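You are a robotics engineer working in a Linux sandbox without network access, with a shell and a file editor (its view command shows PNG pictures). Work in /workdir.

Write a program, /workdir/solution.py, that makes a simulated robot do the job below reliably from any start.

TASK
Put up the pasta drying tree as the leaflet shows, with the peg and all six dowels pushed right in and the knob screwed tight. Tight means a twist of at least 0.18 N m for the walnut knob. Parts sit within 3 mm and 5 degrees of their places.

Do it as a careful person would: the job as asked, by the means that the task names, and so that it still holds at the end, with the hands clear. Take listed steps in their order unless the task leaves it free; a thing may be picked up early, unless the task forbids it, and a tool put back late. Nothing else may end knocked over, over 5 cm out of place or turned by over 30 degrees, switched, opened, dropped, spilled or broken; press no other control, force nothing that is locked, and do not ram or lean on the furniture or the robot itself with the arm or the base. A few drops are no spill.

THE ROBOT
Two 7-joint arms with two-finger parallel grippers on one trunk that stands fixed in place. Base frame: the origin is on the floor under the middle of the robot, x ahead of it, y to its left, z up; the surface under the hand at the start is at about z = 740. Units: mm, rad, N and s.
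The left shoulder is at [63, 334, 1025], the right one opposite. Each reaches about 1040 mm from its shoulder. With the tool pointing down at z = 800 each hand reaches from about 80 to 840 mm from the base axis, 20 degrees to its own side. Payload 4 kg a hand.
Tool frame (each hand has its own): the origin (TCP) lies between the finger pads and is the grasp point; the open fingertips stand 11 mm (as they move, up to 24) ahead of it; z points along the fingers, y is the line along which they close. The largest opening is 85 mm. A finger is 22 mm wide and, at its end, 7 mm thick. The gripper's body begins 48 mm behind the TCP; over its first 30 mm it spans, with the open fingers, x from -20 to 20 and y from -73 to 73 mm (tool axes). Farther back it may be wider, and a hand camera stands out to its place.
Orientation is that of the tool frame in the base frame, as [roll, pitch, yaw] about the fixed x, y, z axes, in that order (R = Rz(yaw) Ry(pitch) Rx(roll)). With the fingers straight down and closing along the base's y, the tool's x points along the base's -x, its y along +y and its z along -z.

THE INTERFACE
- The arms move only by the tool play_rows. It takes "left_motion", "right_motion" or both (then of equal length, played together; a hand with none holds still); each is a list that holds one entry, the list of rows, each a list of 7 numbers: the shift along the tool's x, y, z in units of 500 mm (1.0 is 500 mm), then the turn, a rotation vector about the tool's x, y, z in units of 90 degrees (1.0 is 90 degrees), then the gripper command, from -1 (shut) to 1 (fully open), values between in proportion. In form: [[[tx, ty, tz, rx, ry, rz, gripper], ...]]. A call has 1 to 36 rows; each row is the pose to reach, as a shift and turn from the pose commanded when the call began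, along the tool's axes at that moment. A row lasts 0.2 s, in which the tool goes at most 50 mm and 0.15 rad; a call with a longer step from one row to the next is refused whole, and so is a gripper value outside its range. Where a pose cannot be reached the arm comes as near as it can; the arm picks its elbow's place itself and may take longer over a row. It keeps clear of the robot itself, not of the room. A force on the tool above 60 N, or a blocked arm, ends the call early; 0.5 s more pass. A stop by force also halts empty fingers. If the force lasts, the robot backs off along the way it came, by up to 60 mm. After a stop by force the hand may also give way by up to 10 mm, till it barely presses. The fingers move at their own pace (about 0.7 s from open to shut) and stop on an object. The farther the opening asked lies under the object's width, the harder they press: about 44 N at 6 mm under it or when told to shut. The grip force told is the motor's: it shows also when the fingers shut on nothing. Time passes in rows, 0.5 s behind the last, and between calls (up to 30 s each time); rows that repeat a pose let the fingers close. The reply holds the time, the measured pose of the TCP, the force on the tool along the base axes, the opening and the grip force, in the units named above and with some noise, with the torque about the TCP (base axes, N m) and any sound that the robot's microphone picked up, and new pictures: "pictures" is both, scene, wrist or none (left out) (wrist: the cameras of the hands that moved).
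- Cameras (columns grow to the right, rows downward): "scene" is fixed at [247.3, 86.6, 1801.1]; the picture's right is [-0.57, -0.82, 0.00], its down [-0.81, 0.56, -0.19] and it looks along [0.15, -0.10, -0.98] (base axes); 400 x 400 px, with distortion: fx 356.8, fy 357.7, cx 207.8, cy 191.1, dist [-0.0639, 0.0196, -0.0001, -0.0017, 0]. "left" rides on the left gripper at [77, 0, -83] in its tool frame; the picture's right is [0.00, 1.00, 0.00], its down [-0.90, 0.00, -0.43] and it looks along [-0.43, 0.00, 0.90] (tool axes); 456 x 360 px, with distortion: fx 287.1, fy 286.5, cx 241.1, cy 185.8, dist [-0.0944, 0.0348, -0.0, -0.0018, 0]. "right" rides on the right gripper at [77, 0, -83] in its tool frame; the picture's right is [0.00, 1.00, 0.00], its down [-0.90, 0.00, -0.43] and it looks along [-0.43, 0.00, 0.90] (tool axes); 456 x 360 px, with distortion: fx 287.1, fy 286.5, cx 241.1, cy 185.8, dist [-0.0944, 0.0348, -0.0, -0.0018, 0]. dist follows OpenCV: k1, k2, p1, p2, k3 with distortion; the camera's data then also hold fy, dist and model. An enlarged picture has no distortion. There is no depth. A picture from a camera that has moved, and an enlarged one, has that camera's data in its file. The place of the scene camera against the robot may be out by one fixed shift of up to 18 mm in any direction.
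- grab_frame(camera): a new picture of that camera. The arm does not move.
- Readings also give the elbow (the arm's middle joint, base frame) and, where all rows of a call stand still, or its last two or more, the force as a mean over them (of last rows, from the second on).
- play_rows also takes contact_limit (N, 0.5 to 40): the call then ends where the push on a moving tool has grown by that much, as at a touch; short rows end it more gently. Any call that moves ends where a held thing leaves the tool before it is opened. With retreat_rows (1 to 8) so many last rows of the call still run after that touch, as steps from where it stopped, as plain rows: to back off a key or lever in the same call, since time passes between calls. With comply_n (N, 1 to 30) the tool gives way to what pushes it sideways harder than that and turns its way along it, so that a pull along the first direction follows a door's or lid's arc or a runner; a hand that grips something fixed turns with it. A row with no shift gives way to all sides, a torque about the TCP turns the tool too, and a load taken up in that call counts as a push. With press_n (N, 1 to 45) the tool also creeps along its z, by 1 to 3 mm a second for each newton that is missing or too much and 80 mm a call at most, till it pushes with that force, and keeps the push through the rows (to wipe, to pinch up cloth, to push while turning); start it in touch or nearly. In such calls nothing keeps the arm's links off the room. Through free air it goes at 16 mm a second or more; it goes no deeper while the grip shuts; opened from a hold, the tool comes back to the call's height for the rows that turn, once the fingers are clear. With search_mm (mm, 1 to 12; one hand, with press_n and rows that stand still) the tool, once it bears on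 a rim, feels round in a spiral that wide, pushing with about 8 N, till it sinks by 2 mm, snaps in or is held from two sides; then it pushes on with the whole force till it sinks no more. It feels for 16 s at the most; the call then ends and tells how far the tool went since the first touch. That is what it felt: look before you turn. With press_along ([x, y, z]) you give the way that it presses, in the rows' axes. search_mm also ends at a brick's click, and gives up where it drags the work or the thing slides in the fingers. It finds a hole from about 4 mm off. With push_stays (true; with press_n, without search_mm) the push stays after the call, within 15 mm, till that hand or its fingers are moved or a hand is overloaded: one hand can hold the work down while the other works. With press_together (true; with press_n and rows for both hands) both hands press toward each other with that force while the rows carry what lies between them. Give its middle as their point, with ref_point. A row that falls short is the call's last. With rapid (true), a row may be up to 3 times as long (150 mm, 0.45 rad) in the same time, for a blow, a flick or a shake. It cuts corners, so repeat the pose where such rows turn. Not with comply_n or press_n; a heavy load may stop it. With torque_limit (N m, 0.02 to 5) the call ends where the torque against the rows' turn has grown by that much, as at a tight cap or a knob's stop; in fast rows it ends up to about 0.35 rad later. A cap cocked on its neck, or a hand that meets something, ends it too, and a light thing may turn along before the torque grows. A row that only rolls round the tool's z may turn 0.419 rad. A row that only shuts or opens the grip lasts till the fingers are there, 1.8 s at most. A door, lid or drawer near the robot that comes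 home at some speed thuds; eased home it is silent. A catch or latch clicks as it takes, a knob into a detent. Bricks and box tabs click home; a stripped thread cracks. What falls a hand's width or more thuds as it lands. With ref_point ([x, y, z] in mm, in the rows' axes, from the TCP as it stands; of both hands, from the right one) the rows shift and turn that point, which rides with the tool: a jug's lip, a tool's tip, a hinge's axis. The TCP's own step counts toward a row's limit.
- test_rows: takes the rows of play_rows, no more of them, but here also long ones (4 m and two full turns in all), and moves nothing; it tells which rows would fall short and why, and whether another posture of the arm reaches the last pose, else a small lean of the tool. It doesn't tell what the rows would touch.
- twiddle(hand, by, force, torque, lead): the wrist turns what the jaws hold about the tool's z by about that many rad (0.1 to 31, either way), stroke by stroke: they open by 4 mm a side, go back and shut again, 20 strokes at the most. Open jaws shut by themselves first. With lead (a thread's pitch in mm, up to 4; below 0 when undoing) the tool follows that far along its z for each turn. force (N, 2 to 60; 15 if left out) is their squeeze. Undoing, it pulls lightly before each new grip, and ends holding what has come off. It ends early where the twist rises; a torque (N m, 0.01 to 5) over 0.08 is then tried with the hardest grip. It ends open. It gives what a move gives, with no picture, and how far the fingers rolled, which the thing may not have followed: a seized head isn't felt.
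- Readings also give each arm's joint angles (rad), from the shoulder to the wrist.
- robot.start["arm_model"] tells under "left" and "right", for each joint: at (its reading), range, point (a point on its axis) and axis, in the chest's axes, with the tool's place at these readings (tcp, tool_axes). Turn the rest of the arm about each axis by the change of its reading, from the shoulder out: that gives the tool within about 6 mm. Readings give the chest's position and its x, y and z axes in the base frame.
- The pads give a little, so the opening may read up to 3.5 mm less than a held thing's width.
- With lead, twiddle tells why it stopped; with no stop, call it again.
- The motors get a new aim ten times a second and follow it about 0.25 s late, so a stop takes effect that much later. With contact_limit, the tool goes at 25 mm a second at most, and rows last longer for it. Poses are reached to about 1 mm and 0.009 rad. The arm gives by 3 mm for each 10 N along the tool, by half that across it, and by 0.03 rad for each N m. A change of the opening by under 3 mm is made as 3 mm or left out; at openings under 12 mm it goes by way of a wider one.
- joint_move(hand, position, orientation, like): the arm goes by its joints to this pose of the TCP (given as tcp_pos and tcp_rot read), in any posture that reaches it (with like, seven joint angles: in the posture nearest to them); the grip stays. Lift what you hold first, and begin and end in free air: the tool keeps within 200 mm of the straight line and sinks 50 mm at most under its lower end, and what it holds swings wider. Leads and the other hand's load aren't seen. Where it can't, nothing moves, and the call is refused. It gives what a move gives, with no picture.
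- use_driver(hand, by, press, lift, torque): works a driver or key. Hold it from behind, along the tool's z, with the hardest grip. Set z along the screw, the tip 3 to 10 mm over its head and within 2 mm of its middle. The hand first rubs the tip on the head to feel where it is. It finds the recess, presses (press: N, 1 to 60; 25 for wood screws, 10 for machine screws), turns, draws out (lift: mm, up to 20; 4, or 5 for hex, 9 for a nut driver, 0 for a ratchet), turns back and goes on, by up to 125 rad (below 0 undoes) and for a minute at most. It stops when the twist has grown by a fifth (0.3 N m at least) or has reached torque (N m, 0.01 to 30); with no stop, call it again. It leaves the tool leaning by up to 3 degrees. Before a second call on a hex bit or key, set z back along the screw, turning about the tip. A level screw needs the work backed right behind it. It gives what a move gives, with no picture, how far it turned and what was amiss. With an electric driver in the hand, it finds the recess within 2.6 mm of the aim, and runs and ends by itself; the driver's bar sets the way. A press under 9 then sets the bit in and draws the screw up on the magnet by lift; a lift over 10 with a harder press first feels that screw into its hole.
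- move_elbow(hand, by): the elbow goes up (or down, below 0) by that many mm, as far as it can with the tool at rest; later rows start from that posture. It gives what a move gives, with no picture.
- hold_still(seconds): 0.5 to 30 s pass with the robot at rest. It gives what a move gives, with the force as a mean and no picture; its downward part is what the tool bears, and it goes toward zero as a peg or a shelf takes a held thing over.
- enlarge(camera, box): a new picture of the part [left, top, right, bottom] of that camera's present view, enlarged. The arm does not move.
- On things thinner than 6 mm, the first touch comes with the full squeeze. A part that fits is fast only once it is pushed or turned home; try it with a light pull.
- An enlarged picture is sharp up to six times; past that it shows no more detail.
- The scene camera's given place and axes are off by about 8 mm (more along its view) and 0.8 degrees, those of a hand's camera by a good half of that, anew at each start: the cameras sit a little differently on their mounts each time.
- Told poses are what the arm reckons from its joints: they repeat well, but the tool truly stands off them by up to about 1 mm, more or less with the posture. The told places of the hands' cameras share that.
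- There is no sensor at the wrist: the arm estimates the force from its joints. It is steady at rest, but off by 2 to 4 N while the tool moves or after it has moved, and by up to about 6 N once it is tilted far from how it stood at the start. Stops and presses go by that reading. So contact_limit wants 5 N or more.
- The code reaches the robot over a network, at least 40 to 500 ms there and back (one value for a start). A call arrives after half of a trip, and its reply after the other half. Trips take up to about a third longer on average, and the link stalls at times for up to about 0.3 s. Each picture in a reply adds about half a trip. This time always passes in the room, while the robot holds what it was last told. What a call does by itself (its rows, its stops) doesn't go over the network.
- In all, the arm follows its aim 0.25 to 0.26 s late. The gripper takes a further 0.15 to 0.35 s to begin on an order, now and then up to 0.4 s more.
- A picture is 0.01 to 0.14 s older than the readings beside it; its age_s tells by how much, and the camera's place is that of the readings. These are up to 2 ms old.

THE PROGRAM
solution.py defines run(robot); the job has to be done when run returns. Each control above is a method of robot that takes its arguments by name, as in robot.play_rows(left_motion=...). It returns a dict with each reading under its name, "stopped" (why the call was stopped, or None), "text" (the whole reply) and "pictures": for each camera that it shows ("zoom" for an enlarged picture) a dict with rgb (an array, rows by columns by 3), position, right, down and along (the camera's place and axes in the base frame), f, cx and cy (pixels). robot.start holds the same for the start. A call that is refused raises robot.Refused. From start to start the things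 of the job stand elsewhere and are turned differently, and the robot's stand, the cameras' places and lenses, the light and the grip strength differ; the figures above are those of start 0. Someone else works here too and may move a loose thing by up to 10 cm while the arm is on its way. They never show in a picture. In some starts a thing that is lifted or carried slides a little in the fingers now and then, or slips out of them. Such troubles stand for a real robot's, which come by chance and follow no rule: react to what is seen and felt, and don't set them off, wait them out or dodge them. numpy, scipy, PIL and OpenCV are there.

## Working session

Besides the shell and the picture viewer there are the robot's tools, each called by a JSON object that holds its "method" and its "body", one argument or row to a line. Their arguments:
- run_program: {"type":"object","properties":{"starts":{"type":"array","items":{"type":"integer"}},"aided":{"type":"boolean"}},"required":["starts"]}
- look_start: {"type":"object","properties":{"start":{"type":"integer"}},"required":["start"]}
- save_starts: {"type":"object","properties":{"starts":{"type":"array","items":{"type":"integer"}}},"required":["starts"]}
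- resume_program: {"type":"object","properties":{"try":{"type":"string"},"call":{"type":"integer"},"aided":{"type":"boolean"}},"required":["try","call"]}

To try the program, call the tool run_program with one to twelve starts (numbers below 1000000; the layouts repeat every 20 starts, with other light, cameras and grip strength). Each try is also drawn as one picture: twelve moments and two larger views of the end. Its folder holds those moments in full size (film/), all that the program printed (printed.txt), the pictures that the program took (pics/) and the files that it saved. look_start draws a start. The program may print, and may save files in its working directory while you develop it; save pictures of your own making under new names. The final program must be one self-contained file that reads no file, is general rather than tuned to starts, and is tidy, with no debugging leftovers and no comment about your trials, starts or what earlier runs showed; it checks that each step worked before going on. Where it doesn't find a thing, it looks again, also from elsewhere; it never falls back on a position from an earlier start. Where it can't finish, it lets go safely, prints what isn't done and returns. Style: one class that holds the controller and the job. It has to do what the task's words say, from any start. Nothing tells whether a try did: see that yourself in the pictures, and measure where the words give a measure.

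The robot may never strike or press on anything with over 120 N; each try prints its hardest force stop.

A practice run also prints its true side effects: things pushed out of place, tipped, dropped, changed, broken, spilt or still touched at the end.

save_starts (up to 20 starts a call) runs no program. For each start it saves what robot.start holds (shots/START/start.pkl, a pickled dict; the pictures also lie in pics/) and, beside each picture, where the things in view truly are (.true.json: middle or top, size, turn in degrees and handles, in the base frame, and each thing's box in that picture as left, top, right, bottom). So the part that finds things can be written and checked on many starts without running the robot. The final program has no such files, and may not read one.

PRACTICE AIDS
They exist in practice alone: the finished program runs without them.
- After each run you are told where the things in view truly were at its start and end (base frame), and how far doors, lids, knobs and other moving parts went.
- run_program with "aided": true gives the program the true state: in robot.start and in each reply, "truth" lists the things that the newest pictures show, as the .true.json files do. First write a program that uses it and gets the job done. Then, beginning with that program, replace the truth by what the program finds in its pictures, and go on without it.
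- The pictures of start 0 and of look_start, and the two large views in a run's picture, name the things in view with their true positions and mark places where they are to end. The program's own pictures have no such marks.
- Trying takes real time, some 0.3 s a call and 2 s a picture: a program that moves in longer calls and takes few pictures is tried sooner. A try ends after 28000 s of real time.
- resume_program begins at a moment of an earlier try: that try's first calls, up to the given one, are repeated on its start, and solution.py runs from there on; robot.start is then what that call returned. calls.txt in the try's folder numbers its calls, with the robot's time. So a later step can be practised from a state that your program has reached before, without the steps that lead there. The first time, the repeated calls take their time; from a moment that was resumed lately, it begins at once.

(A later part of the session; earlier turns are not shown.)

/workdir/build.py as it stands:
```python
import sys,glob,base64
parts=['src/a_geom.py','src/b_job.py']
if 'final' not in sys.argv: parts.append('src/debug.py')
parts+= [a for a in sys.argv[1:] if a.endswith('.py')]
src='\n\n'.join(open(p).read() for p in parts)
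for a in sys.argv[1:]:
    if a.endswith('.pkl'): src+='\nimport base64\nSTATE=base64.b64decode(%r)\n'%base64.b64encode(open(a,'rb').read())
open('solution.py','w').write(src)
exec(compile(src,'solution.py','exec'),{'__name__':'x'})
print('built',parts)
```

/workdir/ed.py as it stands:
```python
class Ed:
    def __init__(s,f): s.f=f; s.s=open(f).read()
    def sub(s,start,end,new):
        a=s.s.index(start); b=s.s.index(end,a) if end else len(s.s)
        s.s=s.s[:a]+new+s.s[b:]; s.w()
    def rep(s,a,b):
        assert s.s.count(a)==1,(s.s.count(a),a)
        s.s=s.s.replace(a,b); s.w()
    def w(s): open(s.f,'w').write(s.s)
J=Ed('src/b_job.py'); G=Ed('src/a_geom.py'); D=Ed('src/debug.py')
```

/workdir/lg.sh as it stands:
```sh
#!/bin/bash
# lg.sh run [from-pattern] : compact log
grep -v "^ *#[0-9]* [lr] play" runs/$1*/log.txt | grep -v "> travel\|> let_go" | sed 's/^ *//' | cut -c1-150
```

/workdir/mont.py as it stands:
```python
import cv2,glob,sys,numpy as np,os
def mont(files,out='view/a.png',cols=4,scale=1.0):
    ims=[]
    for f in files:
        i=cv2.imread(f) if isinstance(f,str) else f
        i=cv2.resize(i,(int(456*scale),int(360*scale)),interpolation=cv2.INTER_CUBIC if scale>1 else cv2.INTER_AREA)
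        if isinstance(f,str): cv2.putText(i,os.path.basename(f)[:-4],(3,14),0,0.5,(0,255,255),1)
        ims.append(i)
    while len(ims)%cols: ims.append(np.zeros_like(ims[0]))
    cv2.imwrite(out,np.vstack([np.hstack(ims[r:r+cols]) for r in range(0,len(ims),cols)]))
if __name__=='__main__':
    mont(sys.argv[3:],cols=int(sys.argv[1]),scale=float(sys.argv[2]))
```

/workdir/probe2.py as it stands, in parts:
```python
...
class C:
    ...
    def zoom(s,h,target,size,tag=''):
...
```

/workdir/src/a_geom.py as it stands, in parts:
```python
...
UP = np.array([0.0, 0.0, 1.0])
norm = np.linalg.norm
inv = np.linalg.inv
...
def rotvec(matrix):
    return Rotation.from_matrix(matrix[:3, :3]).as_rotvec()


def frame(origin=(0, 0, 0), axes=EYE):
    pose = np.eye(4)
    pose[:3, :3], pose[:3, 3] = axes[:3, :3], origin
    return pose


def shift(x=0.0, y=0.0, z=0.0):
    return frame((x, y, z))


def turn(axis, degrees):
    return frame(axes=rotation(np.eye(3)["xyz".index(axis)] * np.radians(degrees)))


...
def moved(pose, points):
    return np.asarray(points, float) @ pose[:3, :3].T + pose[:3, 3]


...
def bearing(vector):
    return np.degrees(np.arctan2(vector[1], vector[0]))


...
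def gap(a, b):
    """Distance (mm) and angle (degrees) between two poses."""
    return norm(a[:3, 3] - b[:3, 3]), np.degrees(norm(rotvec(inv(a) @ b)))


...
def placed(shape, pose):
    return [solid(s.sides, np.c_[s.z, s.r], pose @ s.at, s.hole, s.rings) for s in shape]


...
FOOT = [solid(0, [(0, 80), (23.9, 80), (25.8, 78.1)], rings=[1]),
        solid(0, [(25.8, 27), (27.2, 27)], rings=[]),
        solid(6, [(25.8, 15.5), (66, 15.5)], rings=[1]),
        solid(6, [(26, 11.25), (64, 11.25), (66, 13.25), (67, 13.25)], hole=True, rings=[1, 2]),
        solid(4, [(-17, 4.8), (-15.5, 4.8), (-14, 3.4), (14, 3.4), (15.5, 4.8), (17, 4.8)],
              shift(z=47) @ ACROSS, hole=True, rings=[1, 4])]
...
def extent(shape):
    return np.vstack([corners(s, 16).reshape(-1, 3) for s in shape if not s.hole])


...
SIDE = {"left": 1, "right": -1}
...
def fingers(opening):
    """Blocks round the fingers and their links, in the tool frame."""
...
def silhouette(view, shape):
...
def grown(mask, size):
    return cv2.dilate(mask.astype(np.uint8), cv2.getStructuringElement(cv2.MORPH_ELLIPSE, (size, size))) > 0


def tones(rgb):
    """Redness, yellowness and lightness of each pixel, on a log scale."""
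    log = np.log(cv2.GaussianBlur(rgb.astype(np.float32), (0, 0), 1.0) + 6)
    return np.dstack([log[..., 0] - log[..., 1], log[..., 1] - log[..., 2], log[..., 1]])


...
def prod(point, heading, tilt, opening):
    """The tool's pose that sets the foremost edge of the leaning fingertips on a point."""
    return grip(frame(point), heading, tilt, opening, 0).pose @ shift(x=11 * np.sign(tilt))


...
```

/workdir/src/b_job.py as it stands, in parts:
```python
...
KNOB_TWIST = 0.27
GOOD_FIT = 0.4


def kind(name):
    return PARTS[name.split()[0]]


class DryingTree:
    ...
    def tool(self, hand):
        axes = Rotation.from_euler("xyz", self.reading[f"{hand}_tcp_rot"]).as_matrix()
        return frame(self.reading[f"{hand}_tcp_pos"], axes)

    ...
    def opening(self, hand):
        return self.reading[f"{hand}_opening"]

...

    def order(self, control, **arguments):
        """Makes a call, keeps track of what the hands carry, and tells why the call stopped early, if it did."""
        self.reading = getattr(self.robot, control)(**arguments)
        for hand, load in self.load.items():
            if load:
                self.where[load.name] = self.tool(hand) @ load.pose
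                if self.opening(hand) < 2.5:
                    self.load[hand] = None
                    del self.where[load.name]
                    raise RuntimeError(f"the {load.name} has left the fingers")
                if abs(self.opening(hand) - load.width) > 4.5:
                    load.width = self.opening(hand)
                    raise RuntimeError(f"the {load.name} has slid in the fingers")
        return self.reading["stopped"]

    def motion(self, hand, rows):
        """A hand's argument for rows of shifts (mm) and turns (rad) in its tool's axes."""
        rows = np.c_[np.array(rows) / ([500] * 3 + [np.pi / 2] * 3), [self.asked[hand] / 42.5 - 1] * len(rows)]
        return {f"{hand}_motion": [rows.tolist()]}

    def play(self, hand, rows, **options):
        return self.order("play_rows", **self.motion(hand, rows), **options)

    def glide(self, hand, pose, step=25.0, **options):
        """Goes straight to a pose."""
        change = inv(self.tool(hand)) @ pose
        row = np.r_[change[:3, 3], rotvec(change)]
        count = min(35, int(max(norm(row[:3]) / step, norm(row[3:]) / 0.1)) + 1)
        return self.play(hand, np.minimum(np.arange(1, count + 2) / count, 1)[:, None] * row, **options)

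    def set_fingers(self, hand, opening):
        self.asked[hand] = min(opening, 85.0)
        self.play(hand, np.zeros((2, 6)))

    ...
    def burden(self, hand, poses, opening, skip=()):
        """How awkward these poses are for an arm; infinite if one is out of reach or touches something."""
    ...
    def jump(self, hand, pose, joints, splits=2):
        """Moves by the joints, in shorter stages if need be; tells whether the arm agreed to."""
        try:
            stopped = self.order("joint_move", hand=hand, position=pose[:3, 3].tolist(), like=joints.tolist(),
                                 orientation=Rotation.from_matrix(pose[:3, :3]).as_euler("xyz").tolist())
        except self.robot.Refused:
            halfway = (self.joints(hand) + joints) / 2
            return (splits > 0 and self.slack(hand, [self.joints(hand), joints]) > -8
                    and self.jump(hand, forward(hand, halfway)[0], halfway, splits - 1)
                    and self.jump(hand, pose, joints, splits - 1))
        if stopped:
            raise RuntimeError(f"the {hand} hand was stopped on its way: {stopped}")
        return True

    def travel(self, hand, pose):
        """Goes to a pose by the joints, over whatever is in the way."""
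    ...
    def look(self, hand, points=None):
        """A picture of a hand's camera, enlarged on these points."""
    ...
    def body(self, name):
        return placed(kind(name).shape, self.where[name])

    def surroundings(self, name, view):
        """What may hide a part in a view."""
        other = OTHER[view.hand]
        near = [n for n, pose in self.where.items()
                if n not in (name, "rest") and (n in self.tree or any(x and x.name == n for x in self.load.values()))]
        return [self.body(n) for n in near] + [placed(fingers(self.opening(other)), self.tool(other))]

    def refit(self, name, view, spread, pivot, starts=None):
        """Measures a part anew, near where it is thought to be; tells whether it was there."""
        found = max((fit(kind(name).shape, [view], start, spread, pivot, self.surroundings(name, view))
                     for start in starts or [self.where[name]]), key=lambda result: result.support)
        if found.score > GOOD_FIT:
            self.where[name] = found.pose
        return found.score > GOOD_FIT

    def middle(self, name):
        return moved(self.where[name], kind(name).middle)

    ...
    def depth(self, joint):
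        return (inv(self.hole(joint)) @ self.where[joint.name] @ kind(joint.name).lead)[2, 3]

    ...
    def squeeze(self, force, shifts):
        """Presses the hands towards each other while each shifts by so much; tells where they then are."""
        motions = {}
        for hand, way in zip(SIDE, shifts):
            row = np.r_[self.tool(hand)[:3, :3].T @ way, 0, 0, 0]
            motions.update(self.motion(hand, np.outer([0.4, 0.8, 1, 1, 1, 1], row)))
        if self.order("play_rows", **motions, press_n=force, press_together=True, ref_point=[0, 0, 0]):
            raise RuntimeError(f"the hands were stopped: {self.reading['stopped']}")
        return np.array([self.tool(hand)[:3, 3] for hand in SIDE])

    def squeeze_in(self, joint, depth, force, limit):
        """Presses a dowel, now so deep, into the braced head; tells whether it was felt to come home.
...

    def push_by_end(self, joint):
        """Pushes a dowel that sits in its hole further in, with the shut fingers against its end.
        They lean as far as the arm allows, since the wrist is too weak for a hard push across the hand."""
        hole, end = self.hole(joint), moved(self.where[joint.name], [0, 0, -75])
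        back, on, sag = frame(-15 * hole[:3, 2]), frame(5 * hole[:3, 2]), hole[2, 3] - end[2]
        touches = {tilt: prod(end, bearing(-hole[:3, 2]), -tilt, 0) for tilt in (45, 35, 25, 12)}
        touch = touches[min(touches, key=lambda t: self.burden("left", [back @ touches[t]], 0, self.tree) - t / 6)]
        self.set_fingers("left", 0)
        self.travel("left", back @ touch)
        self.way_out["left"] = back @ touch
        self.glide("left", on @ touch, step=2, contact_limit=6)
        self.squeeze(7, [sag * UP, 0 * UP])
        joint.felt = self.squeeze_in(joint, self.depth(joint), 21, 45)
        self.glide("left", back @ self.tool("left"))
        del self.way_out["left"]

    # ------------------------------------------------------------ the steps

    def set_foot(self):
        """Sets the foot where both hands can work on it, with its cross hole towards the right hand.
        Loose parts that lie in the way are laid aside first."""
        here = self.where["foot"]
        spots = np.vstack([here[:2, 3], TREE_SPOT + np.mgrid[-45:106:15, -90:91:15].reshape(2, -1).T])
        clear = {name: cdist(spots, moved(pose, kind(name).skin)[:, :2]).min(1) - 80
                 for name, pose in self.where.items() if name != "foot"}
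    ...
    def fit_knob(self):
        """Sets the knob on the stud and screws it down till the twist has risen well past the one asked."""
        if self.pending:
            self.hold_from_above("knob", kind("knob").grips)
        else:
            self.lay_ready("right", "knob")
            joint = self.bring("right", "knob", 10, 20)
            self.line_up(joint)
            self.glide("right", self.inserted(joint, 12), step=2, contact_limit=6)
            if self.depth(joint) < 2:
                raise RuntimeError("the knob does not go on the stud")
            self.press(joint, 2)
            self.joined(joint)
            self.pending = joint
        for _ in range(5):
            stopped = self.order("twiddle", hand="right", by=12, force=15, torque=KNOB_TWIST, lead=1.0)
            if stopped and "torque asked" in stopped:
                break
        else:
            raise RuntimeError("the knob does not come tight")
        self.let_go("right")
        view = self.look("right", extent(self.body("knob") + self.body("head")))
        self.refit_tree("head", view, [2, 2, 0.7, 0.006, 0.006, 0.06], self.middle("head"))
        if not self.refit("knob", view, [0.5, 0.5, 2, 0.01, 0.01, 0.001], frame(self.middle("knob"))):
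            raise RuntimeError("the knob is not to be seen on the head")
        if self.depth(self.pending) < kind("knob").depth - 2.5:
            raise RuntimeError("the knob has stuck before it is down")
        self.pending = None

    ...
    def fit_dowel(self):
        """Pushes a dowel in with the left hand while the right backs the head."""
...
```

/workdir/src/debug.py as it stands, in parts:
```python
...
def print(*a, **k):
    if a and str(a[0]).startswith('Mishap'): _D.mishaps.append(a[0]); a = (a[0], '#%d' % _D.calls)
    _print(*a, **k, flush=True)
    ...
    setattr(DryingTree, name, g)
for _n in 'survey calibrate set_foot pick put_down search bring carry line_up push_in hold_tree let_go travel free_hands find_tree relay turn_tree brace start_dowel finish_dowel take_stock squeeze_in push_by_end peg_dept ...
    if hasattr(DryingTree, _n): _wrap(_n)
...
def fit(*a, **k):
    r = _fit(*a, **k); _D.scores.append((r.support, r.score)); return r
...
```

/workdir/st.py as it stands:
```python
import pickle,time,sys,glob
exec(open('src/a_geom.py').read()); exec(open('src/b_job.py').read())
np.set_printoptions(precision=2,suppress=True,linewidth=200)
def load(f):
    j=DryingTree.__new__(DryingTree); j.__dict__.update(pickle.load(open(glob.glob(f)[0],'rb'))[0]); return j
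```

```bash
cd /workdir && cp -r src src_bak_025 && cat > p.py <<'EOF'
from ed import *
J.sub('    def refit(self, name, view, spread', '    def middle(self, name)', '''    def refit(self, name, view, spread, pivot, starts=None, earlier=()):
        """Measures a part anew, near where it is thought to be; tells whether it was there."""
        found = max((fit(kind(name).shape, [view, *earlier], start, spread, pivot, self.surroundings(name, view))
                     for start in starts or [self.where[name]]), key=lambda result: result.support)
        if found.score > GOOD_FIT:
            self.where[name] = found.pose
        return found.score > GOOD_FIT

''')
J.sub('    def push_by_end(self, joint):', '    # ------------------------------------------------------------ the steps', '''    def dowel_end(self, joint):
        """Measures a dowel from both sides, which shows how far it droops; tells where its outer end is."""
        above, views = self.tool("left"), []
        for aside in (-45, 45):
            self.glide("left", above @ shift(y=aside))
            views.append(self.look("left", extent(self.body(joint.name))))
        if not self.refit(joint.name, views[1], [0.7, 0.7, 3, 0.04, 0.04, 0.001], self.hole(joint), earlier=views[:1]):
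            raise RuntimeError(f"the {joint.name} is not where it was")
        return moved(self.where[joint.name], [0, 0, -75])

    def push_by_end(self, joint):
        """Pushes a dowel that sits in its hole further in, with the edge of the shut fingers against its end.
        They lean, since the wrist is too weak for a hard push across the hand."""
        end, hole = self.dowel_end(joint), self.hole(joint)
        way, sag = hole[:3, 2], hole[2, 3] - end[2]
        touches = {tilt: prod(end - 1.5 * UP, bearing(-way), -tilt, 0) for tilt in (35, 45, 25, 12)}
        back = frame(-15 * way)
        touch = touches[min(touches, key=lambda t: self.burden("left", [back @ touches[t]], 0, self.tree)
                            + abs(t - 37) / 6)]
        self.set_fingers("left", 0)
        self.travel("left", back @ touch)
        self.way_out["left"] = back @ touch
        if self.glide("left", frame(11 * way) @ touch, step=2, contact_limit=6):
            span = gap(self.tool("left"), self.tool("right"))[0]
            if norm(np.subtract(*self.squeeze(7, [sag * UP, 0 * UP]))) > span - 4:
                joint.felt = self.squeeze_in(joint, self.depth(joint), 21, 45)
        self.glide("left", back @ self.tool("left"))
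        del self.way_out["left"]

''')
D.rep("squeeze_in push_by_end", "squeeze_in push_by_end dowel_end")
EOF
python3 p.py; cat > e7.py <<'EOF'
def experiment(job):
    job.fit_dowel()
    job.fit_dowel()
EOF
python3 build.py e7.py runs/025_start18/state_245_fit_dowel.pkl
```

```text
built ['src/a_geom.py', 'src/b_job.py', 'src/debug.py', 'e7.py']
```

{"method": "resume_program", "body": {
  "try": "025_start18",
  "call": 245
}}

```text
start 18: the program ran to its end; ended at 893 s after 69 calls; force stops 0; side effects: gk tree head is still touched; gk tree arm4 is still touched; picture: runs/029_start18/film.png
truly, at the start (base frame, mm): marble foot middle [496.0, 124.0, 773.0], turned -132.0 degrees; beech post middle [553.0, -134.0, 751.0], turned -8.0 degrees; walnut peg middle [297.0, -21.0, 748.0], turned 87.0 degrees; walnut head middle [378.0, -257.0, 753.0], turned 73.0 degrees; beech dowel middle [436.0, 463.0, 761.0], turned 29.0 degrees; beech dowel middle [452.0, 433.0, 761.0], turned 29.0 degrees; beech dowel middle [468.0, 403.0, 761.0], turned 29.0 degrees; beech dowel middle [485.0, 373.0, 761.0], turned 29.0 degrees; beech dowel middle [501.0, 343.0, 761.0], turned 29.0 degrees; beech dowel middle [517.0, 314.0, 761.0], turned 29.0 degrees; walnut knob middle [352.0, -111.0, 754.0], turned 105.0 degrees; dowel rest middle [477.0, 388.0, 750.0], turned -61.0 degrees
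truly, at the end (base frame, mm): marble foot middle [456.0, 36.0, 773.0], turned 136.0 degrees; beech post middle [456.0, 38.0, 880.0], turned 135.0 degrees; walnut peg middle [451.0, 31.0, 787.0], turned -44.0 degrees; walnut head middle [456.0, 39.0, 969.0], turned 15.0 degrees; beech dowel middle [435.0, 463.0, 761.0], turned 29.0 degrees; beech dowel middle [452.0, 433.0, 761.0], turned 29.0 degrees; beech dowel middle [468.0, 404.0, 761.0], turned 29.0 degrees; beech dowel middle [484.0, 374.0, 761.0], turned 29.0 degrees; beech dowel middle [432.0, 121.0, 969.0], turned -73.0 degrees; beech dowel middle [515.0, 100.0, 968.0], turned -134.0 degrees; walnut knob middle [456.0, 40.0, 996.0], turned -13.0 degrees; dowel rest middle [476.0, 388.0, 750.0], turned -61.0 degrees; leaflet middle [826.0, 13.0, 873.0], turned -71.0 degrees
calls 313 t 893.3 tree ['foot', 'post', 'peg', 'head', 'knob', 'dowel 1', 'dowel 4']
Error RuntimeError('the hands were stopped: stopped in row 6 (right hand): the held thing left the tool; the commanded pose is now the measured one') [('finish_dowel', 1486), ('push_by_end', 1281), ('squeeze_in', 1245), ('_s', 1631), ('squeeze', 1226)]
```

```bash
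cd /workdir && tail -42 runs/029_start18/log.txt | sed 's/^ *//' | cut -c1-190
```

```text
> squeeze_in(.., 7.603234040455902, 14, 17.22) #289
#290 l play [424.1, 158.9, 983.1] F[-3.1, 14.6, 1.2] T[-0.41, 0.15, -0.02] op 10.1/29 {'press_n': 14.0, 'press_together': 1.0, 'ref_point': [0.0, 0.0, 0.0]}
squeeze 14 span 182.3 L [424.1 158.9 983.1] R [471.8 -17.  979.6] FL [-3.1 14.6  1.2] FR [  1.4 -11.5   2.8]
#291 l play [424.3, 158.4, 982.6] F[-4.3, 18.5, 1.5] T[-0.26, 0.27, 0.01] op 10.1/28 {'press_n': 17.22, 'press_together': 1.0, 'ref_point': [0.0, 0.0, 0.0]}
squeeze 17 span 181.9 L [424.3 158.4 982.6] R [472.2 -17.1 979.7] FL [-4.3 18.5  1.5] FR [  1.  -16.2   3.7]
#292 l play [422.4, 159.3, 982.6] F[1.1, 2.0, -1.7] T[0.16, 0.21, -0.02] op 10.1/28 {'press_n': 1.0, 'press_together': 1.0, 'ref_point': [0.0, 0.0, 0.0]}
squeeze 1 span 182.3 L [422.4 159.3 982.6] R [470.  -16.7 979.9] FL [ 1.1  2.  -1.7] FR [-1.5 -1.9  1. ]
> let_go(left) #292
#293 l play [422.6, 158.0, 982.6] F[0.8, 0.4, 0.5] T[-0.2, 0.22, -0.14] op 25.5/0 
#294 l play [415.3, 183.6, 1020.3] F[1.2, 0.6, -1.4] T[-0.31, 0.13, -0.16] op 25.5/0 
> finish_dowel() #294
fit #296 head True score 0.68 at [455.9  37.4 968.8] moved [ 0.2  0.9 -0.3] rot [-0.1 -0.   1.3]
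fit #296 dowel 4 True score 0.90 at [429.  130.3 968. ] moved [-3.  11.4 -0.5] rot [-0.3 -0.1 -0.3]
depth dowel 4 7.2
> push_by_end(..) #296
> dowel_end(..) #296
#297 l play [459.1, 195.7, 1020.5] F[0.5, 0.2, 0.3] T[-0.3, 0.2, -0.04] op 25.5/0 
#300 l play [371.4, 172.2, 1019.5] F[3.0, 1.6, -0.3] T[-0.28, 0.45, -0.21] op 25.5/0 
fit #302 dowel 4 True score 0.93 at [428.8 130.4 967.3] moved [-0.2  0.  -0.8] rot [-0.8 -0.2  0.1]
#303 l play [371.7, 172.2, 1019.8] F[3.0, 1.5, -0.2] T[-0.25, 0.44, -0.22] op 0.0/24 
> travel(left, [397.2 239.2 978. ]) #303
#306 l play [403.4, 221.8, 978.0] F[1.4, 1.6, -0.2] T[-0.29, 0.35, -0.09] op 0.0/19 {'contact_limit': 6.0} stopped in row 12 (left hand): TOUCH
#307 l play [403.0, 220.8, 981.5] F[-0.6, 7.3, -0.9] T[-0.17, 0.3, -0.25] op 0.0/19 {'press_n': 7.0, 'press_together': 1.0, 'ref_point': [0.0, 0.0, 0.0]}
squeeze 7 span 248.5 L [403.  220.8 981.5] R [472.1 -17.9 979.8] FL [-0.6  7.3 -0.9] FR [ 0.1 -5.8  1.1]
depth dowel 4 7.1
> squeeze_in(.., 7.121682410028043, 21, 45) #307
#308 l play [405.7, 217.0, 981.3] F[-4.4, 19.0, -0.7] T[0.01, 0.44, -0.06] op 0.0/19 {'press_n': 21.0, 'press_together': 1.0, 'ref_point': [0.0, 0.0, 0.0]}
squeeze 21 span 242.7 L [405.7 217.  981.3] R [473.1 -16.2 980.3] FL [-4.4 19.  -0.7] FR [  1.3 -17.9   3. ]
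#309 l play [404.7, 214.2, 981.0] F[-5.1, 19.4, -0.3] T[0.04, 0.3, 0.02] op 0.0/19 {'press_n': 21.0, 'press_together': 1.0, 'ref_point': [0.0, 0.0, 0.0]}
squeeze 21 span 238.5 L [404.7 214.2 981. ] R [472.2 -14.5 980.3] FL [-5.1 19.4 -0.3] FR [  2.7 -19.1   4.5]
#310 l play [405.4, 213.4, 981.2] F[-5.0, 20.3, -0.3] T[0.06, 0.3, 0.02] op 0.0/19 {'press_n': 21.0, 'press_together': 1.0, 'ref_point': [0.0, 0.0, 0.0]}
squeeze 21 span 236.9 L [405.4 213.4 981.2] R [470.7 -14.3 980.2] FL [-5.  20.3 -0.3] FR [  3.  -20.3   6.7]
#311 l play [405.4, 212.4, 981.5] F[-6.1, 24.8, -0.9] T[0.07, 0.4, -0.03] op 0.0/19 {'press_n': 25.0, 'press_together': 1.0, 'ref_point': [0.0, 0.0, 0.0]}
squeeze 25 span 235.3 L [405.4 212.4 981.5] R [471.9 -13.3 980.7] FL [-6.1 24.8 -0.9] FR [  3.2 -24.7   7.7]
#312 l play [406.1, 211.5, 981.2] F[-7.6, 28.7, -0.6] T[0.06, 0.35, 0.0] op 0.0/19 {'press_n': 29.0, 'press_together': 1.0, 'ref_point': [0.0, 0.0, 0.0]}
squeeze 29 span 234.9 L [406.1 211.5 981.2] R [471.7 -14.1 978.9] FL [-7.6 28.7 -0.6] FR [  4.9 -27.7   8.5]
#313 l play [404.8, 214.7, 981.4] F[0.5, 0.8, -1.0] T[-0.32, 0.07, -0.08] op 0.0/19 {'press_n': 1.0, 'press_together': 1.0, 'ref_point': [0.0, 0.0, 0.0]} stopped in row 6 (right hand): the h
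!! the hands were stopped: stopped in row 6 (right hand): the held thing left the tool; the commanded pose is now the measured one
!! the hands were stopped: stopped in row 6 (right hand): the held thing left the tool; the commanded pose is now the measured one
!! the hands were stopped: stopped in row 6 (right hand): the held thing left the tool; the commanded pose is now the measured one
!! the hands were stopped: stopped in row 6 (right hand): the held thing left the tool; the commanded pose is now the measured one
Error RuntimeError('the hands were stopped: stopped in row 6 (right hand): the held thing left the tool; the commanded pose is now the measured one') [('finish_dowel', 1486), ('push_by_end',
```

```bash
cd /workdir && cat > p.py <<'EOF'
from ed import *
J.sub('    def order(self, control', '    def motion(self, hand', '''    def order(self, control, **arguments):
        """Makes a call, keeps track of what the hands carry, and tells why the call stopped early, if it did."""
        self.reading = getattr(self.robot, control)(**arguments)
        stopped = self.reading["stopped"] or ""
        for hand, load in self.load.items():
            if load:
                self.where[load.name] = self.tool(hand) @ load.pose
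                if LOST_TOUCH in stopped or abs(self.opening(hand) - load.width) > 4.5:
                    self.check_load(hand)
        return stopped

    def check_load(self, hand):
        """Lets the fingers settle, and makes sure that they still hold their part as before."""
        load, self.load[hand] = self.load[hand], None
        self.order("hold_still", seconds=1.5)
        if self.opening(hand) < 2.5:
            del self.where[load.name]
            raise RuntimeError(f"the {load.name} has left the fingers")
        self.load[hand], before, load.width = load, load.width, self.opening(hand)
        if abs(load.width - before) > 4.5:
            raise RuntimeError(f"the {load.name} has slid in the fingers")

''')
J.rep('''        return self.play(hand, np.minimum(np.arange(1, count + 2) / count, 1)[:, None] * row, **options)
''', '''        stopped = self.play(hand, np.minimum(np.arange(1, count + 2) / count, 1)[:, None] * row, **options)
        return self.glide(hand, pose, step, **options) if LOST_TOUCH in stopped else stopped
''')
J.rep('''        if self.order("play_rows", **motions, press_n=force, press_together=True, ref_point=[0, 0, 0]):
            raise RuntimeError(f"the hands were stopped: {self.reading['stopped']}")
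''', '''        stopped = self.order("play_rows", **motions, press_n=force, press_together=True, ref_point=[0, 0, 0])
        if stopped and LOST_TOUCH not in stopped:
            raise RuntimeError(f"the hands were stopped: {stopped}")
''')
J.rep('''            stopped = self.order("twiddle", hand="right", by=12, force=15, torque=KNOB_TWIST, lead=1.0)
            if stopped and "torque asked" in stopped:
''', '''            if "torque asked" in self.order("twiddle", hand="right", by=12, force=15, torque=KNOB_TWIST, lead=1.0):
''')
J.rep('''GOOD_FIT = 0.4
''', '''GOOD_FIT = 0.4
LOST_TOUCH = "left the tool"
''')
J.rep('''        if stopped:
            raise RuntimeError(f"the {hand} hand was stopped on its way: {stopped}")
        return True
''', '''        if stopped and LOST_TOUCH not in stopped:
            raise RuntimeError(f"the {hand} hand was stopped on its way: {stopped}")
        return not stopped
''')
EOF
python3 p.py; ./lg.sh 025_start5 | head -60; grep -h "left the tool\|the held" runs/0*/log.txt | cut -c1-260 | sed 's/^ *//' | sort | uniq -c | sort -rn | head
```

```text
> take_stock() #0
> free_hands() #0
> survey() #4
> search(left, ..) #4
seen #8 {'dowel 1': [377.0, 194.0, 761.0], 'dowel 2': [384.0, 227.0, 761.0], 'dowel 3': [405.0, 327.0, 761.0], 'dowel 4': [391.0, 261.0, 761.0], 'dowe
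seen #11 {}
> search(right, ..) #12
seen #16 {'foot': [509.0, -4.0, 766.0], 'head': [338.0, 74.0, 753.0], 'peg': [399.0, -278.0, 748.0], 'post': [499.0, -314.0, 751.0]}
seen #19 {'knob': [660.0, -330.0, 754.0]}
> fit_foot() #20
> calibrate(right) #20
foot #23 True 0.83 [526.75  -3.75 734.41] 96.1
foot #26 True 0.63 [517.6  -15.44 734.07] 92.4
foot #30 True 0.92 [513.52  -2.14 728.1 ] 96.2
foot #34 True 0.85 [513.38   6.36 732.72] 96.0
!! the views of the foot disagree
!! the views of the foot disagree
Mishap: the views of the foot disagree. #34
> take_stock() #34
> free_hands() #34
> survey() #36
> search(left, ..) #36
seen #40 {'dowel 1': [390.0, 260.0, 761.0], 'dowel 2': [375.0, 194.0, 761.0], 'dowel 3': [382.0, 227.0, 761.0], 'dowel 4': [403.0, 327.0, 761.0], 'dow
seen #43 {}
> search(right, ..) #44
seen #48 {'foot': [509.0, -4.0, 766.0], 'head': [339.0, 74.0, 753.0], 'peg': [399.0, -278.0, 748.0], 'post': [499.0, -315.0, 751.0]}
seen #51 {'knob': [660.0, -330.0, 754.0]}
> fit_foot() #52
> calibrate(right) #52
foot #55 True 0.83 [527.05  -3.74 734.74] 96.2
foot #58 True 0.64 [517.73 -14.58 734.58] 110.8
foot #62 True 0.93 [513.47  -1.75 727.98] 96.3
foot #66 True 0.86 [513.09   6.14 732.77] 96.2
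!! the views of the foot disagree
!! the views of the foot disagree
Mishap: the views of the foot disagree. #66
> take_stock() #66
> free_hands() #66
> survey() #68
> search(left, ..) #68
seen #72 {'dowel 1': [390.0, 261.0, 761.0], 'dowel 2': [400.0, 293.0, 761.0], 'dowel 3': [386.0, 227.0, 761.0], 'dowel 4': [405.0, 327.0, 761.0], 'dow
seen #75 {}
> search(right, ..) #76
seen #80 {'foot': [508.0, -4.0, 766.0], 'head': [338.0, 75.0, 753.0], 'peg': [400.0, -279.0, 748.0], 'post': [498.0, -313.0, 751.0]}
seen #83 {'knob': [661.0, -330.0, 754.0]}
> fit_foot() #84
> calibrate(right) #84
foot #87 True 0.82 [527.02  -3.71 734.69] 96.1
foot #90 True 0.69 [517.55 -14.39 734.52] 109.7
foot #94 True 0.93 [513.38  -2.13 728.07] 96.2
foot #98 True 0.86 [513.36   6.22 732.66] 96.2
!! the views of the foot disagree
!! the views of the foot disagree
Mishap: the views of the foot disagree. #98
> take_stock() #98
> free_hands() #98
> survey() #100
> search(left, ..) #100
seen #104 {'dowel 1': [381.0, 228.0, 761.0], 'dowel 2': [377.0, 194.0, 761.0], 'dowel 3': [389.0, 261.0, 761.0], 'dowel 4': [408.0, 326.0, 761.0], 'do
seen #107 {}
      4 !! the hands were stopped: stopped in row 6 (right hand): the held thing left the tool; the commanded pose is now the measured one
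      3 !! the hands were stopped: stopped in row 4 (right hand): the held thing left the tool; the commanded pose is now the measured one
      1 ['stopped in row 6 (right hand): the held thing left the tool; the commanded pose is now the measured one']
      1 Mishap: the hands were stopped: stopped in row 4 (right hand): the held thing left the tool; the commanded pose is now the measured one
      1 Error RuntimeError('the hands were stopped: stopped in row 6 (right hand): the held thing left the tool; the commanded pose is now the measured one') [('finish_dowel', 1486), ('push_by_end', 1281), ('squeeze_in', 1245), ('_s', 1631), ('squeeze', 1226)]
      1 #43 r join [437.5, -56.3, 833.6] F[-0.9, -0.2, 0.3] T[0.16, -0.18, 0.11] op 0.0/22 {'like': [0.21, 0.73, -0.67, 1.72, 0.55, 0.89, 0.36], 'got': [0.22, 0.72, -0.64, 1.73, 0.54, 0.87, 0.04]} stopped (right hand): the held thing left the tool; the comma
      1 #400 l play [459.7, 203.1, 981.7] F[1.6, -1.1, -1.7] T[0.24, 0.45, 0.03] op 0.0/32 {'press_n': 42.0, 'press_together': 1.0, 'ref_point': [0.0, 0.0, 0.0]} the left wrist leant on something, up to 14 N stopped in row 4 (right hand): the held thing left the
      1 #372 l join [428.1, 227.0, 970.3] F[-1.0, -2.1, -1.8] T[0.13, -0.25, -0.01] op 0.0/28 {'like': [-1.04, 0.35, -1.43, 2.18, -0.28, 0.57, 1.19], 'got': [-0.49, 0.8, -0.94, 1.44, 0.12, 1.54, 2.13]} heard: thud stopped (left hand): the held thing left the t
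      1 #313 l play [404.8, 214.7, 981.4] F[0.5, 0.8, -1.0] T[-0.32, 0.07, -0.08] op 0.0/19 {'press_n': 1.0, 'press_together': 1.0, 'ref_point': [0.0, 0.0, 0.0]} stopped in row 6 (right hand): the held thing left the tool; the commanded pose is now the measure
      1 #230 l play [479.5, 150.7, 983.1] F[0.3, 0.1, -1.9] T[-0.02, 0.11, 0.2] op 10.0/39 {'press_n': 24.0, 'press_together': 1.0, 'ref_point': [0.0, 0.0, 0.0]} stopped in row 6 (right hand): the held thing left the tool; the commanded pose is now the measured one
```

```bash
cd /workdir && python3 mont.py 2 0.8 runs/025_start5/o023.jpg runs/025_start5/o026.jpg runs/025_start5/o030.jpg runs/025_start5/o058.jpg; ls runs/025_start5/pics | head -20; cat runs/025_start5/pics/026*.json | head -40
```

```text
000_left.json
000_left.png
000_right.json
000_right.png
000_scene.json
000_scene.png
011_zoom.json
011_zoom.png
015_zoom.json
015_zoom.png
022_zoom.json
022_zoom.png
026_zoom.json
026_zoom.png
032_zoom.json
032_zoom.png
036_zoom.json
036_zoom.png
042_zoom.json
042_zoom.png
{"position": [569.0, -170.5, 1220.1], "right": [0.0031, -1.0, -0.0034], "down": [-0.999, -0.0029, -0.0457], "along": [0.0457, 0.0036, -0.999], "f": 267.8, "cx": 239.8, "cy": 185.7, "age_s": 0.045}
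```

View /workdir/view/a.png

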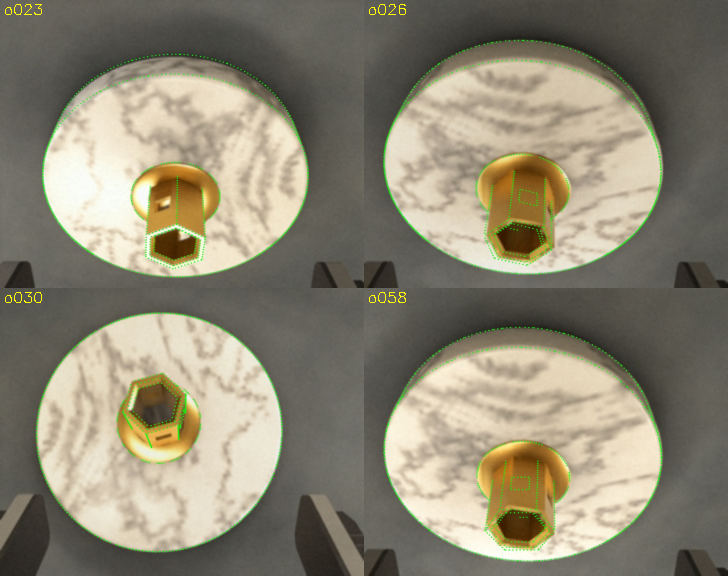

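```bash
cd /workdir && cat > views.py <<'EOF'
from st import *
import json,os
def getview(f, hand='right', mount=None, opening=85, tone=None):
    """a view from a saved zoom picture (f without extension)"""
    d=json.load(open(f+'.json')); rgb=cv2.imread(f+'.png')[...,::-1].astype(np.float32)
    s=json.load(open(os.path.dirname(f)+'/000_%s.json'%hand))
    cam=frame(d['position'],Rotation.from_matrix(np.c_[d['right'],d['down'],d['along']]).as_matrix())
    told=frame([77,0,-83],Rotation.from_matrix(np.c_[[0,1,0],[-.9,0,-.43],[-.43,0,.9]]).as_matrix())
    tool=cam@inv(told)
    v=Record(hand=hand,tool=tool,camera=cam if mount is None else tool@mount,f=d['f'],centre=np.array([d['cx'],d['cy']]),fingers=placed(fingers(opening),tool))
    v.smooth,v.tones=cv2.GaussianBlur(rgb,(0,0),.7),tones(rgb); v.blind=grown(silhouette(v,v.fingers),11)
    if tone is not None: v.tones-=tone
    return v
EOF
ls runs/025_start5/pics/*zoom.png | head -12; sed -n 1,36p runs/025_start5/calls.txt | grep enl; grep -h "mount\|^ *foot #" runs/025_start*/log.txt | grep mount
```

```text
runs/025_start5/pics/011_zoom.png
runs/025_start5/pics/015_zoom.png
runs/025_start5/pics/022_zoom.png
runs/025_start5/pics/026_zoom.png
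runs/025_start5/pics/032_zoom.png
runs/025_start5/pics/036_zoom.png
runs/025_start5/pics/042_zoom.png
runs/025_start5/pics/048_zoom.png
runs/025_start5/pics/056_zoom.png
runs/025_start5/pics/060_zoom.png
runs/025_start5/pics/067_zoom.png
runs/025_start5/pics/070_zoom.png
8 22.5 s enlarge
11 31.9 s enlarge
16 48.3 s enlarge
19 52.6 s enlarge
23 68.8 s enlarge
26 75.7 s enlarge
30 91.0 s enlarge
34 110.3 s enlarge
  mount [-1.38  3.18  5.21] [ 0.41 -0.06  0.27] foot [450.12  18.5  740.  ] 178.5
  mount [-2.96  0.58 -7.75] [-0.04  0.01  0.29] foot [450.1   18.72 740.  ] 114.8
  mount [-4.11  1.3   1.02] [ 0.38 -0.12  0.09] foot [484.09  17.66 740.  ] -167.7
  mount [ 2.94 -3.01  3.19] [ 0.02 -0.23 -0.19] foot [501.13 -24.78 740.  ] 115.0
  mount [-2.43  0.74  0.06] [ 0.39 -0.36  0.24] foot [499.88 -39.32 740.  ] 126.2
  mount [2.99 0.82 7.68] [-0.16  0.08  0.37] foot [500.08 -39.7  740.  ] 126.1
  mount [-1.47 -1.74 -3.89] [ 0.24 -0.15 -0.27] foot [531.  109.5 740. ] 165.3
  mount [3.96 1.62 3.13] [ 0.41 -0.32 -0.13] foot [441.07  81.15 740.  ] 114.9
  mount [ 2.33 -6.77  4.41] [-0.47  0.19  0.11] foot [ 635.73 -105.48  740.  ] -169.8
  mount [0.53 2.15 0.13] [ 0.21 -0.1  -0.09] foot [425.3   4.4 740. ] 114.5
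  mount [ 2.97  0.16 10.2 ] [0.57 0.16 0.19] foot [620.27  22.42 740.  ] 131.9
  mount [ 1.4   1.05 -7.22] [ 0.49 -0.04 -0.09] foot [516.9  -24.34 740.  ] 115.0
  mount [  1.48  -0.69 -11.95] [-0.38 -0.45 -0.3 ] foot [495.78 123.68 740.  ] 137.5
  mount [-0.24  4.14  8.24] [-0.17 -0.58  0.36] foot [455.35  35.93 740.  ] 114.8
  mount [-3.05 -0.15 12.25] [-0.16 -0.09  0.4 ] foot [428.04  50.52 740.  ] 179.5
  mount [-5.77 -0.9  -5.85] [-0.08 -0.2  -0.06] foot [425.21 -25.81 740.  ] 114.6
  mount [-3.83 -0.4   4.29] [ 0.47 -0.37  0.02] foot [549.18  26.05 740.  ] 69.8
  mount [ 1.52  3.95 -6.02] [0.6  0.2  0.29] foot [515.22   5.28 740.  ] 114.9
  mount [-0.43 -0.54  0.12] [-0.16 -0.75 -0.26] foot [460.2  -30.66 740.  ] -141.6
  mount [-3.38 -1.65 -3.41] [ 0.35 -0.06 -0.13] foot [460.92 -29.58 740.  ] 115.0
  mount [1.35 2.13 2.65] [ 0.36 -0.21 -0.22] foot [483.07  67.07 740.  ] 159.4
  mount [-3.18 -2.41 -0.31] [ 0.05 -0.22  0.31] foot [485.95  35.08 740.  ] 114.8
```

```bash
cd /workdir && cat > t6.py <<'EOF'
from views import *
fs=sorted(glob.glob('runs/025_start5/pics/*zoom.png'))[4:8]
for f in fs:
    v=getview(f[:-4])
    pose=shift(520,-5,736)@turn('z',96.1)
    r=fit(FOOT[:1],[v],pose,[9,9,9,.008,.008,.001],pose); pose=r.pose
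    print(f,pose[:3,3],np.degrees(rotvec(pose@turn('z',-96.1))),round(r.score,2))
    for sp in ([1.5,1.5,2,.01,.01,.12],[1.5,1.5,2,.02,.02,.12],[.5,.5,1,.01,.01,.08]):
      for a in (0,15,-15,30):
        s=pose@turn('z',a); q=fit(FOOT[:4],[v],s,sp,s@shift(z=26))
        print('   ',a,q.pose[:3,3],np.degrees(rotvec(q.pose@turn('z',-96.1))),round(q.score,2),round(q.support))
EOF
python3 t6.py | sed -n 14,27p
```

```text
runs/025_start5/pics/036_zoom.png [518.48 -13.68 734.43] [-0.35 -0.16  0.  ] 0.8
    0 [518.48 -13.75 734.27] [-0.49 -0.24  0.21] 0.8 313
    15 [518.47 -13.77 734.29] [-0.45 -0.26  6.36] 0.71 241
    -15 [518.48 -13.8  734.22] [-0.51 -0.28 -0.33] 0.78 298
    30 [518.46 -13.71 734.37] [-0.45 -0.16 29.83] 0.66 198
    0 [518.49 -13.76 734.26] [-0.49 -0.24  0.2 ] 0.8 314
    15 [518.46 -13.77 734.32] [-0.43 -0.28  8.05] 0.7 230
    -15 [518.48 -13.81 734.21] [-0.52 -0.29 -0.35] 0.79 300
    30 [518.46 -13.71 734.38] [-0.45 -0.15 29.78] 0.65 196
    0 [518.49 -13.75 734.27] [-0.49 -0.24  0.22] 0.8 313
    15 [518.45 -13.76 734.33] [-0.43 -0.29 11.07] 0.69 219
    -15 [518.45 -13.75 734.31] [-0.42 -0.31 -5.99] 0.71 239
    30 [518.46 -13.72 734.38] [-0.43 -0.17 29.55] 0.66 200
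runs/025_start5/pics/042_zoom.png [515.28  -1.94 728.69] [-0.08 -0.03 -0.  ] 0.99
```

```bash
cd /workdir && cat > t6.py <<'EOF'
from views import *
fs=sorted(glob.glob('runs/025_start5/pics/*zoom.png'))[4:8]
pose=shift(509,-4,740)@turn('z',10)
for f in fs:
    v=getview(f[:-4])
    r=fit(FOOT[:1],[v],pose,[9,9,9,.008,.008,.001],pose); pose=r.pose
    print(f,pose[:3,3],np.degrees(pose[:2,2]),round(r.score,2))
    out=[]
    for a in (0,15,-15,30):
        s=pose@turn('z',a); q=fit(FOOT[:4],[v],s,[1.5,1.5,2,.01,.01,.12],s@shift(z=26)); out.append(q)
        print('   ',a,q.pose[:3,3],np.degrees(q.pose[:2,2]),round(bearing(q.pose[:3,0]),1),round(q.score,2),round(q.support))
    pose=max(out,key=lambda q:q.support).pose
EOF
python3 t6.py; python3 - <<'EOF'
import json
for f in ('000_right','036_zoom'): print(open('/workdir/runs/025_start5/pics/%s.json'%f).read())
EOF
```

```text
runs/025_start5/pics/032_zoom.png [526.52  -3.56 734.19] [-0.34 -0.25] 0.81
    0 [526.57  -3.55 734.17] [-0.35 -0.26] 9.9 0.68 202
    15 [526.59  -3.55 734.14] [-0.37 -0.25] 35.9 0.83 316
    -15 [526.57  -3.56 734.17] [-0.36 -0.28] -9.3 0.68 209
    30 [526.59  -3.54 734.13] [-0.38 -0.24] 36.2 0.84 316
runs/025_start5/pics/036_zoom.png [518.35 -15.1  733.99] [-0.76 -0.43] 0.73
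    0 [518.49 -13.76 734.25] [-0.26  0.47] 36.3 0.8 311
    15 [518.43 -13.86 734.29] [-0.46  0.3 ] 49.6 0.67 209
    -15 [518.41 -15.11 733.84] [-0.74 -0.24] 21.3 0.61 162
    30 [518.33 -15.16 733.86] [-0.93 -0.35] 61.0 0.6 152
runs/025_start5/pics/042_zoom.png [515.28  -1.94 728.7 ] [-0.13  0.27] 0.99
    0 [515.25  -1.96 728.93] [0.28 0.36] 36.4 0.93 386
    15 [515.28  -1.94 728.7 ] [0.03 0.02] 50.5 0.82 301
    -15 [515.27  -1.93 728.7 ] [-0.21  0.38] 21.6 0.81 298
    30 [515.27  -1.92 728.7 ] [-0.25  0.46] 62.3 0.79 281
runs/025_start5/pics/048_zoom.png [513.62   4.94 732.75] [ 0.55 -0.24] 0.88
    0 [513.61   4.98 732.65] [ 0.64 -0.31] 36.2 0.85 376
    15 [513.59   4.98 732.62] [ 0.59 -0.38] 50.1 0.73 269
    -15 [513.6    4.97 732.66] [ 0.61 -0.34] 31.9 0.78 304
    30 [513.62   4.97 732.68] [ 0.63 -0.28] 64.8 0.71 259
{"position": [415.5, -231.5, 1139.3], "right": [-0.0028, 1.0, 0.0003], "down": [0.903, 0.0024, 0.4295], "along": [0.4295, 0.0016, -0.9031], "f": 287.1, "cx": 241.1, "cy": 185.8, "fy": 286.5, "dist": [-0.0944, 0.0348, -0.0, -0.0018, 0], "model": "radial", "age_s": 0.045}
{"position": [474.5, 142.5, 943.2], "right": [0.94, 0.3413, -0.0015], "down": [0.2613, -0.7167, 0.6466], "along": [0.2196, -0.6082, -0.7628], "f": 523.8, "cx": 225.4, "cy": 226.4, "age_s": 0.036}
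```

```bash
cd /workdir && cat > t7.py <<'EOF'
from views import *
for s in (5,1,3,4,8):
    j=load(f'runs/025_start{s}/state_*_fit_foot.pkl')
    for h in SIDE: print(s,h,j.mount[h][:3,3],j.mount[h][:3,:3].T.round(4).ravel().tolist())
s=pickle.load(open('shots/5/start.pkl','rb')); print({k:v for k,v in s.items() if 'tcp' in k})
EOF
python3 t7.py
```

```text
5 left [ 78.    0.3 -82.8] [0.0023, 1.0, 0.0002, -0.9029, 0.0022, -0.4298, -0.4298, 0.0008, 0.9029]
5 right [ 75.9   -0.33 -83.9 ] [0.0012, 1.0, 0.0002, -0.9031, 0.0012, -0.4295, -0.4295, 0.0003, 0.9031]
1 left [ 76.53   0.9  -82.95] [-0.0005, 1.0, 0.0019, -0.9026, 0.0004, -0.4305, -0.4305, -0.0019, 0.9026]
1 right [ 77.03  -0.67 -83.65] [0.0008, 1.0, 0.0013, -0.9026, 0.0013, -0.4305, -0.4305, -0.0008, 0.9026]
3 left [ 78.     0.11 -82.6 ] [-0.0006, 1.0, 0.0006, -0.9028, -0.0002, -0.43, -0.43, -0.0008, 0.9028]
3 right [ 75.8    0.09 -84.1 ] [0.0005, 1.0, 0.0014, -0.9028, 0.001, -0.4301, -0.4301, -0.0011, 0.9028]
4 left [ 77.5   -0.23 -83.  ] [0.0003, 1.0, 0.0006, -0.9028, 0.0005, -0.4301, -0.4301, -0.0005, 0.9028]
4 right [ 76.2    0.23 -83.7 ] [0.0016, 1.0, -0.0002, -0.9028, 0.0014, -0.43, -0.43, 0.0009, 0.9028]
8 left [ 76.4    1.18 -83.1 ] [0.0002, 1.0, -0.0022, -0.9033, -0.0007, -0.429, -0.429, 0.0021, 0.9033]
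8 right [ 76.9   -0.99 -83.9 ] [-0.0003, 1.0, -0.0015, -0.9036, -0.001, -0.4285, -0.4285, 0.0012, 0.9036]
{'left_tcp_pos': [483.0, 248.9, 1067.2], 'left_tcp_rot': [3.141, 0.0, 3.141], 'right_tcp_pos': [491.4, -231.0, 1055.4], 'right_tcp_rot': [3.141, 0.0, -3.14]}
```

```bash
cd /workdir && for r in runs/0*; do if grep -q "left the fingers\|slid in\|thud" $r/log.txt 2>/dev/null; then echo "== $r"; grep -n -m1 -B5 -A1 "left the fingers\|slid in\|thud" $r/log.txt | sed 's/  */ /g' | cut -c1-120,200-300; fi; done 2>/dev/null | head -90
```

```text
== runs/022_start12
42- #41 r play [413.2, -71.6, 808.1] F[-0.3, 0.2, 0.7] T[-0.21, -0.11, -0.05] op 30.8/28 
43- #42 r play [412.9, -72.1, 838.2] F[-1.8, 1.0, -16.1] T[-0.21, -0.28, 0.02] op 30.8/29 
44- > put_down(right, [440. -55. 740.]) #42
45- > travel(right, [439.9 -55.1 832.8]) #42
46- #43 r join [437.5, -56.3, 833.6] F[-0.9, -0.2, 0.3] T[0.16, -0.18, 0.11] op 0.0/22 {'like': [0.21, 0.73, -0.67, 1.72d (right hand): the held thing left the tool; the commanded pose is now the measured one
47: !! the foot has left the fingers
48- !! the foot has left the fingers
== runs/022_start6
123- #119 r play [450.3, -311.0, 769.2] F[0.0, 0.7, -1.3] T[-0.28, 0.03, 0.09] op 16.0/38 stops so far: 1
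124- #120 r play [450.5, -311.2, 798.9] F[-0.3, 1.2, -1.7] T[-0.23, 0.1, 0.01] op 16.0/38 stops so far: 1
125- > put_down(right, [ 440.9 -291. 748. ]) #120
126- > travel(right, [ 440.9 -291.7 794.1]) #120
127- #121 r join [444.3, -299.1, 807.1] F[-0.4, 1.1, -1.1] T[-0.19, 0.08, 0.06] op 6.4/37 {'like': [-0.76, 0.64, -0.76, stops so far: 1 stopped (right hand): the held thing left the tool; the commanded pose is now the mea
128: !! the peg has left the fingers
129- !! the peg has left the fingers
== runs/025_start11
125- fit #126 head True score 0.79 at [ 420.7 -462.6 753.1] moved [ 0.1 0. -0.2] rot [ 0. -0. -0.]
126- #127 r play [420.5, -462.6, 765.9] F[0.0, 1.2, 2.8] T[-0.17, 0.12, -0.13] op 58.0/35 
127- #128 r play [420.1, -462.5, 796.3] F[0.8, 1.6, 0.5] T[-0.15, 0.13, -0.01] op 58.0/35 
128- > travel(right, [ 503.8 -76.2 1042.4]) #128
129- #129 r join [456.6, -438.7, 817.3] F[1.2, 2.9, 2.0] T[-0.48, 0.16, 0.0] op 16.5/2 {'like': [0.14, 0.58, -0.71, 1.21d (right hand): the held thing left the tool; the commanded pose is now the measured one
130: !! the head has slid in the fingers
131- !! the head has slid in the fingers
== runs/025_start3
421- #366 l play [540.1, 283.2, 774.6] F[-1.8, 0.5, 0.0] T[0.04, -0.32, 0.24] op 20.9/0 {'contact_limit': 8.0}
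422- fit #368 dowel 2 True score 0.84 at [509.8 279.2 760.9] moved [-0.1 0.2 -0. ] rot [-0. 0. -0.]
423- #369 l play [540.2, 283.2, 774.8] F[-1.7, 0.5, -0.3] T[0.03, -0.28, 0.24] op 9.9/35 
424- #370 l play [540.7, 283.5, 804.3] F[-0.7, -0.5, -1.7] T[0.03, -0.13, 0.09] op 9.9/35 
425- > travel(left, [384.2 135.3 983.5]) #370
426: #372 l join [428.1, 227.0, 970.3] F[-1.0, -2.1, -1.8] T[0.13, -0.25, -0.01] op 0.0/28 {'like': [-1.04, 0.35, -1.43,heard: thud stopped (left hand): the held thing left the tool; the commanded pose is now the measured
427- !! the dowel 2 has left the fingers
```

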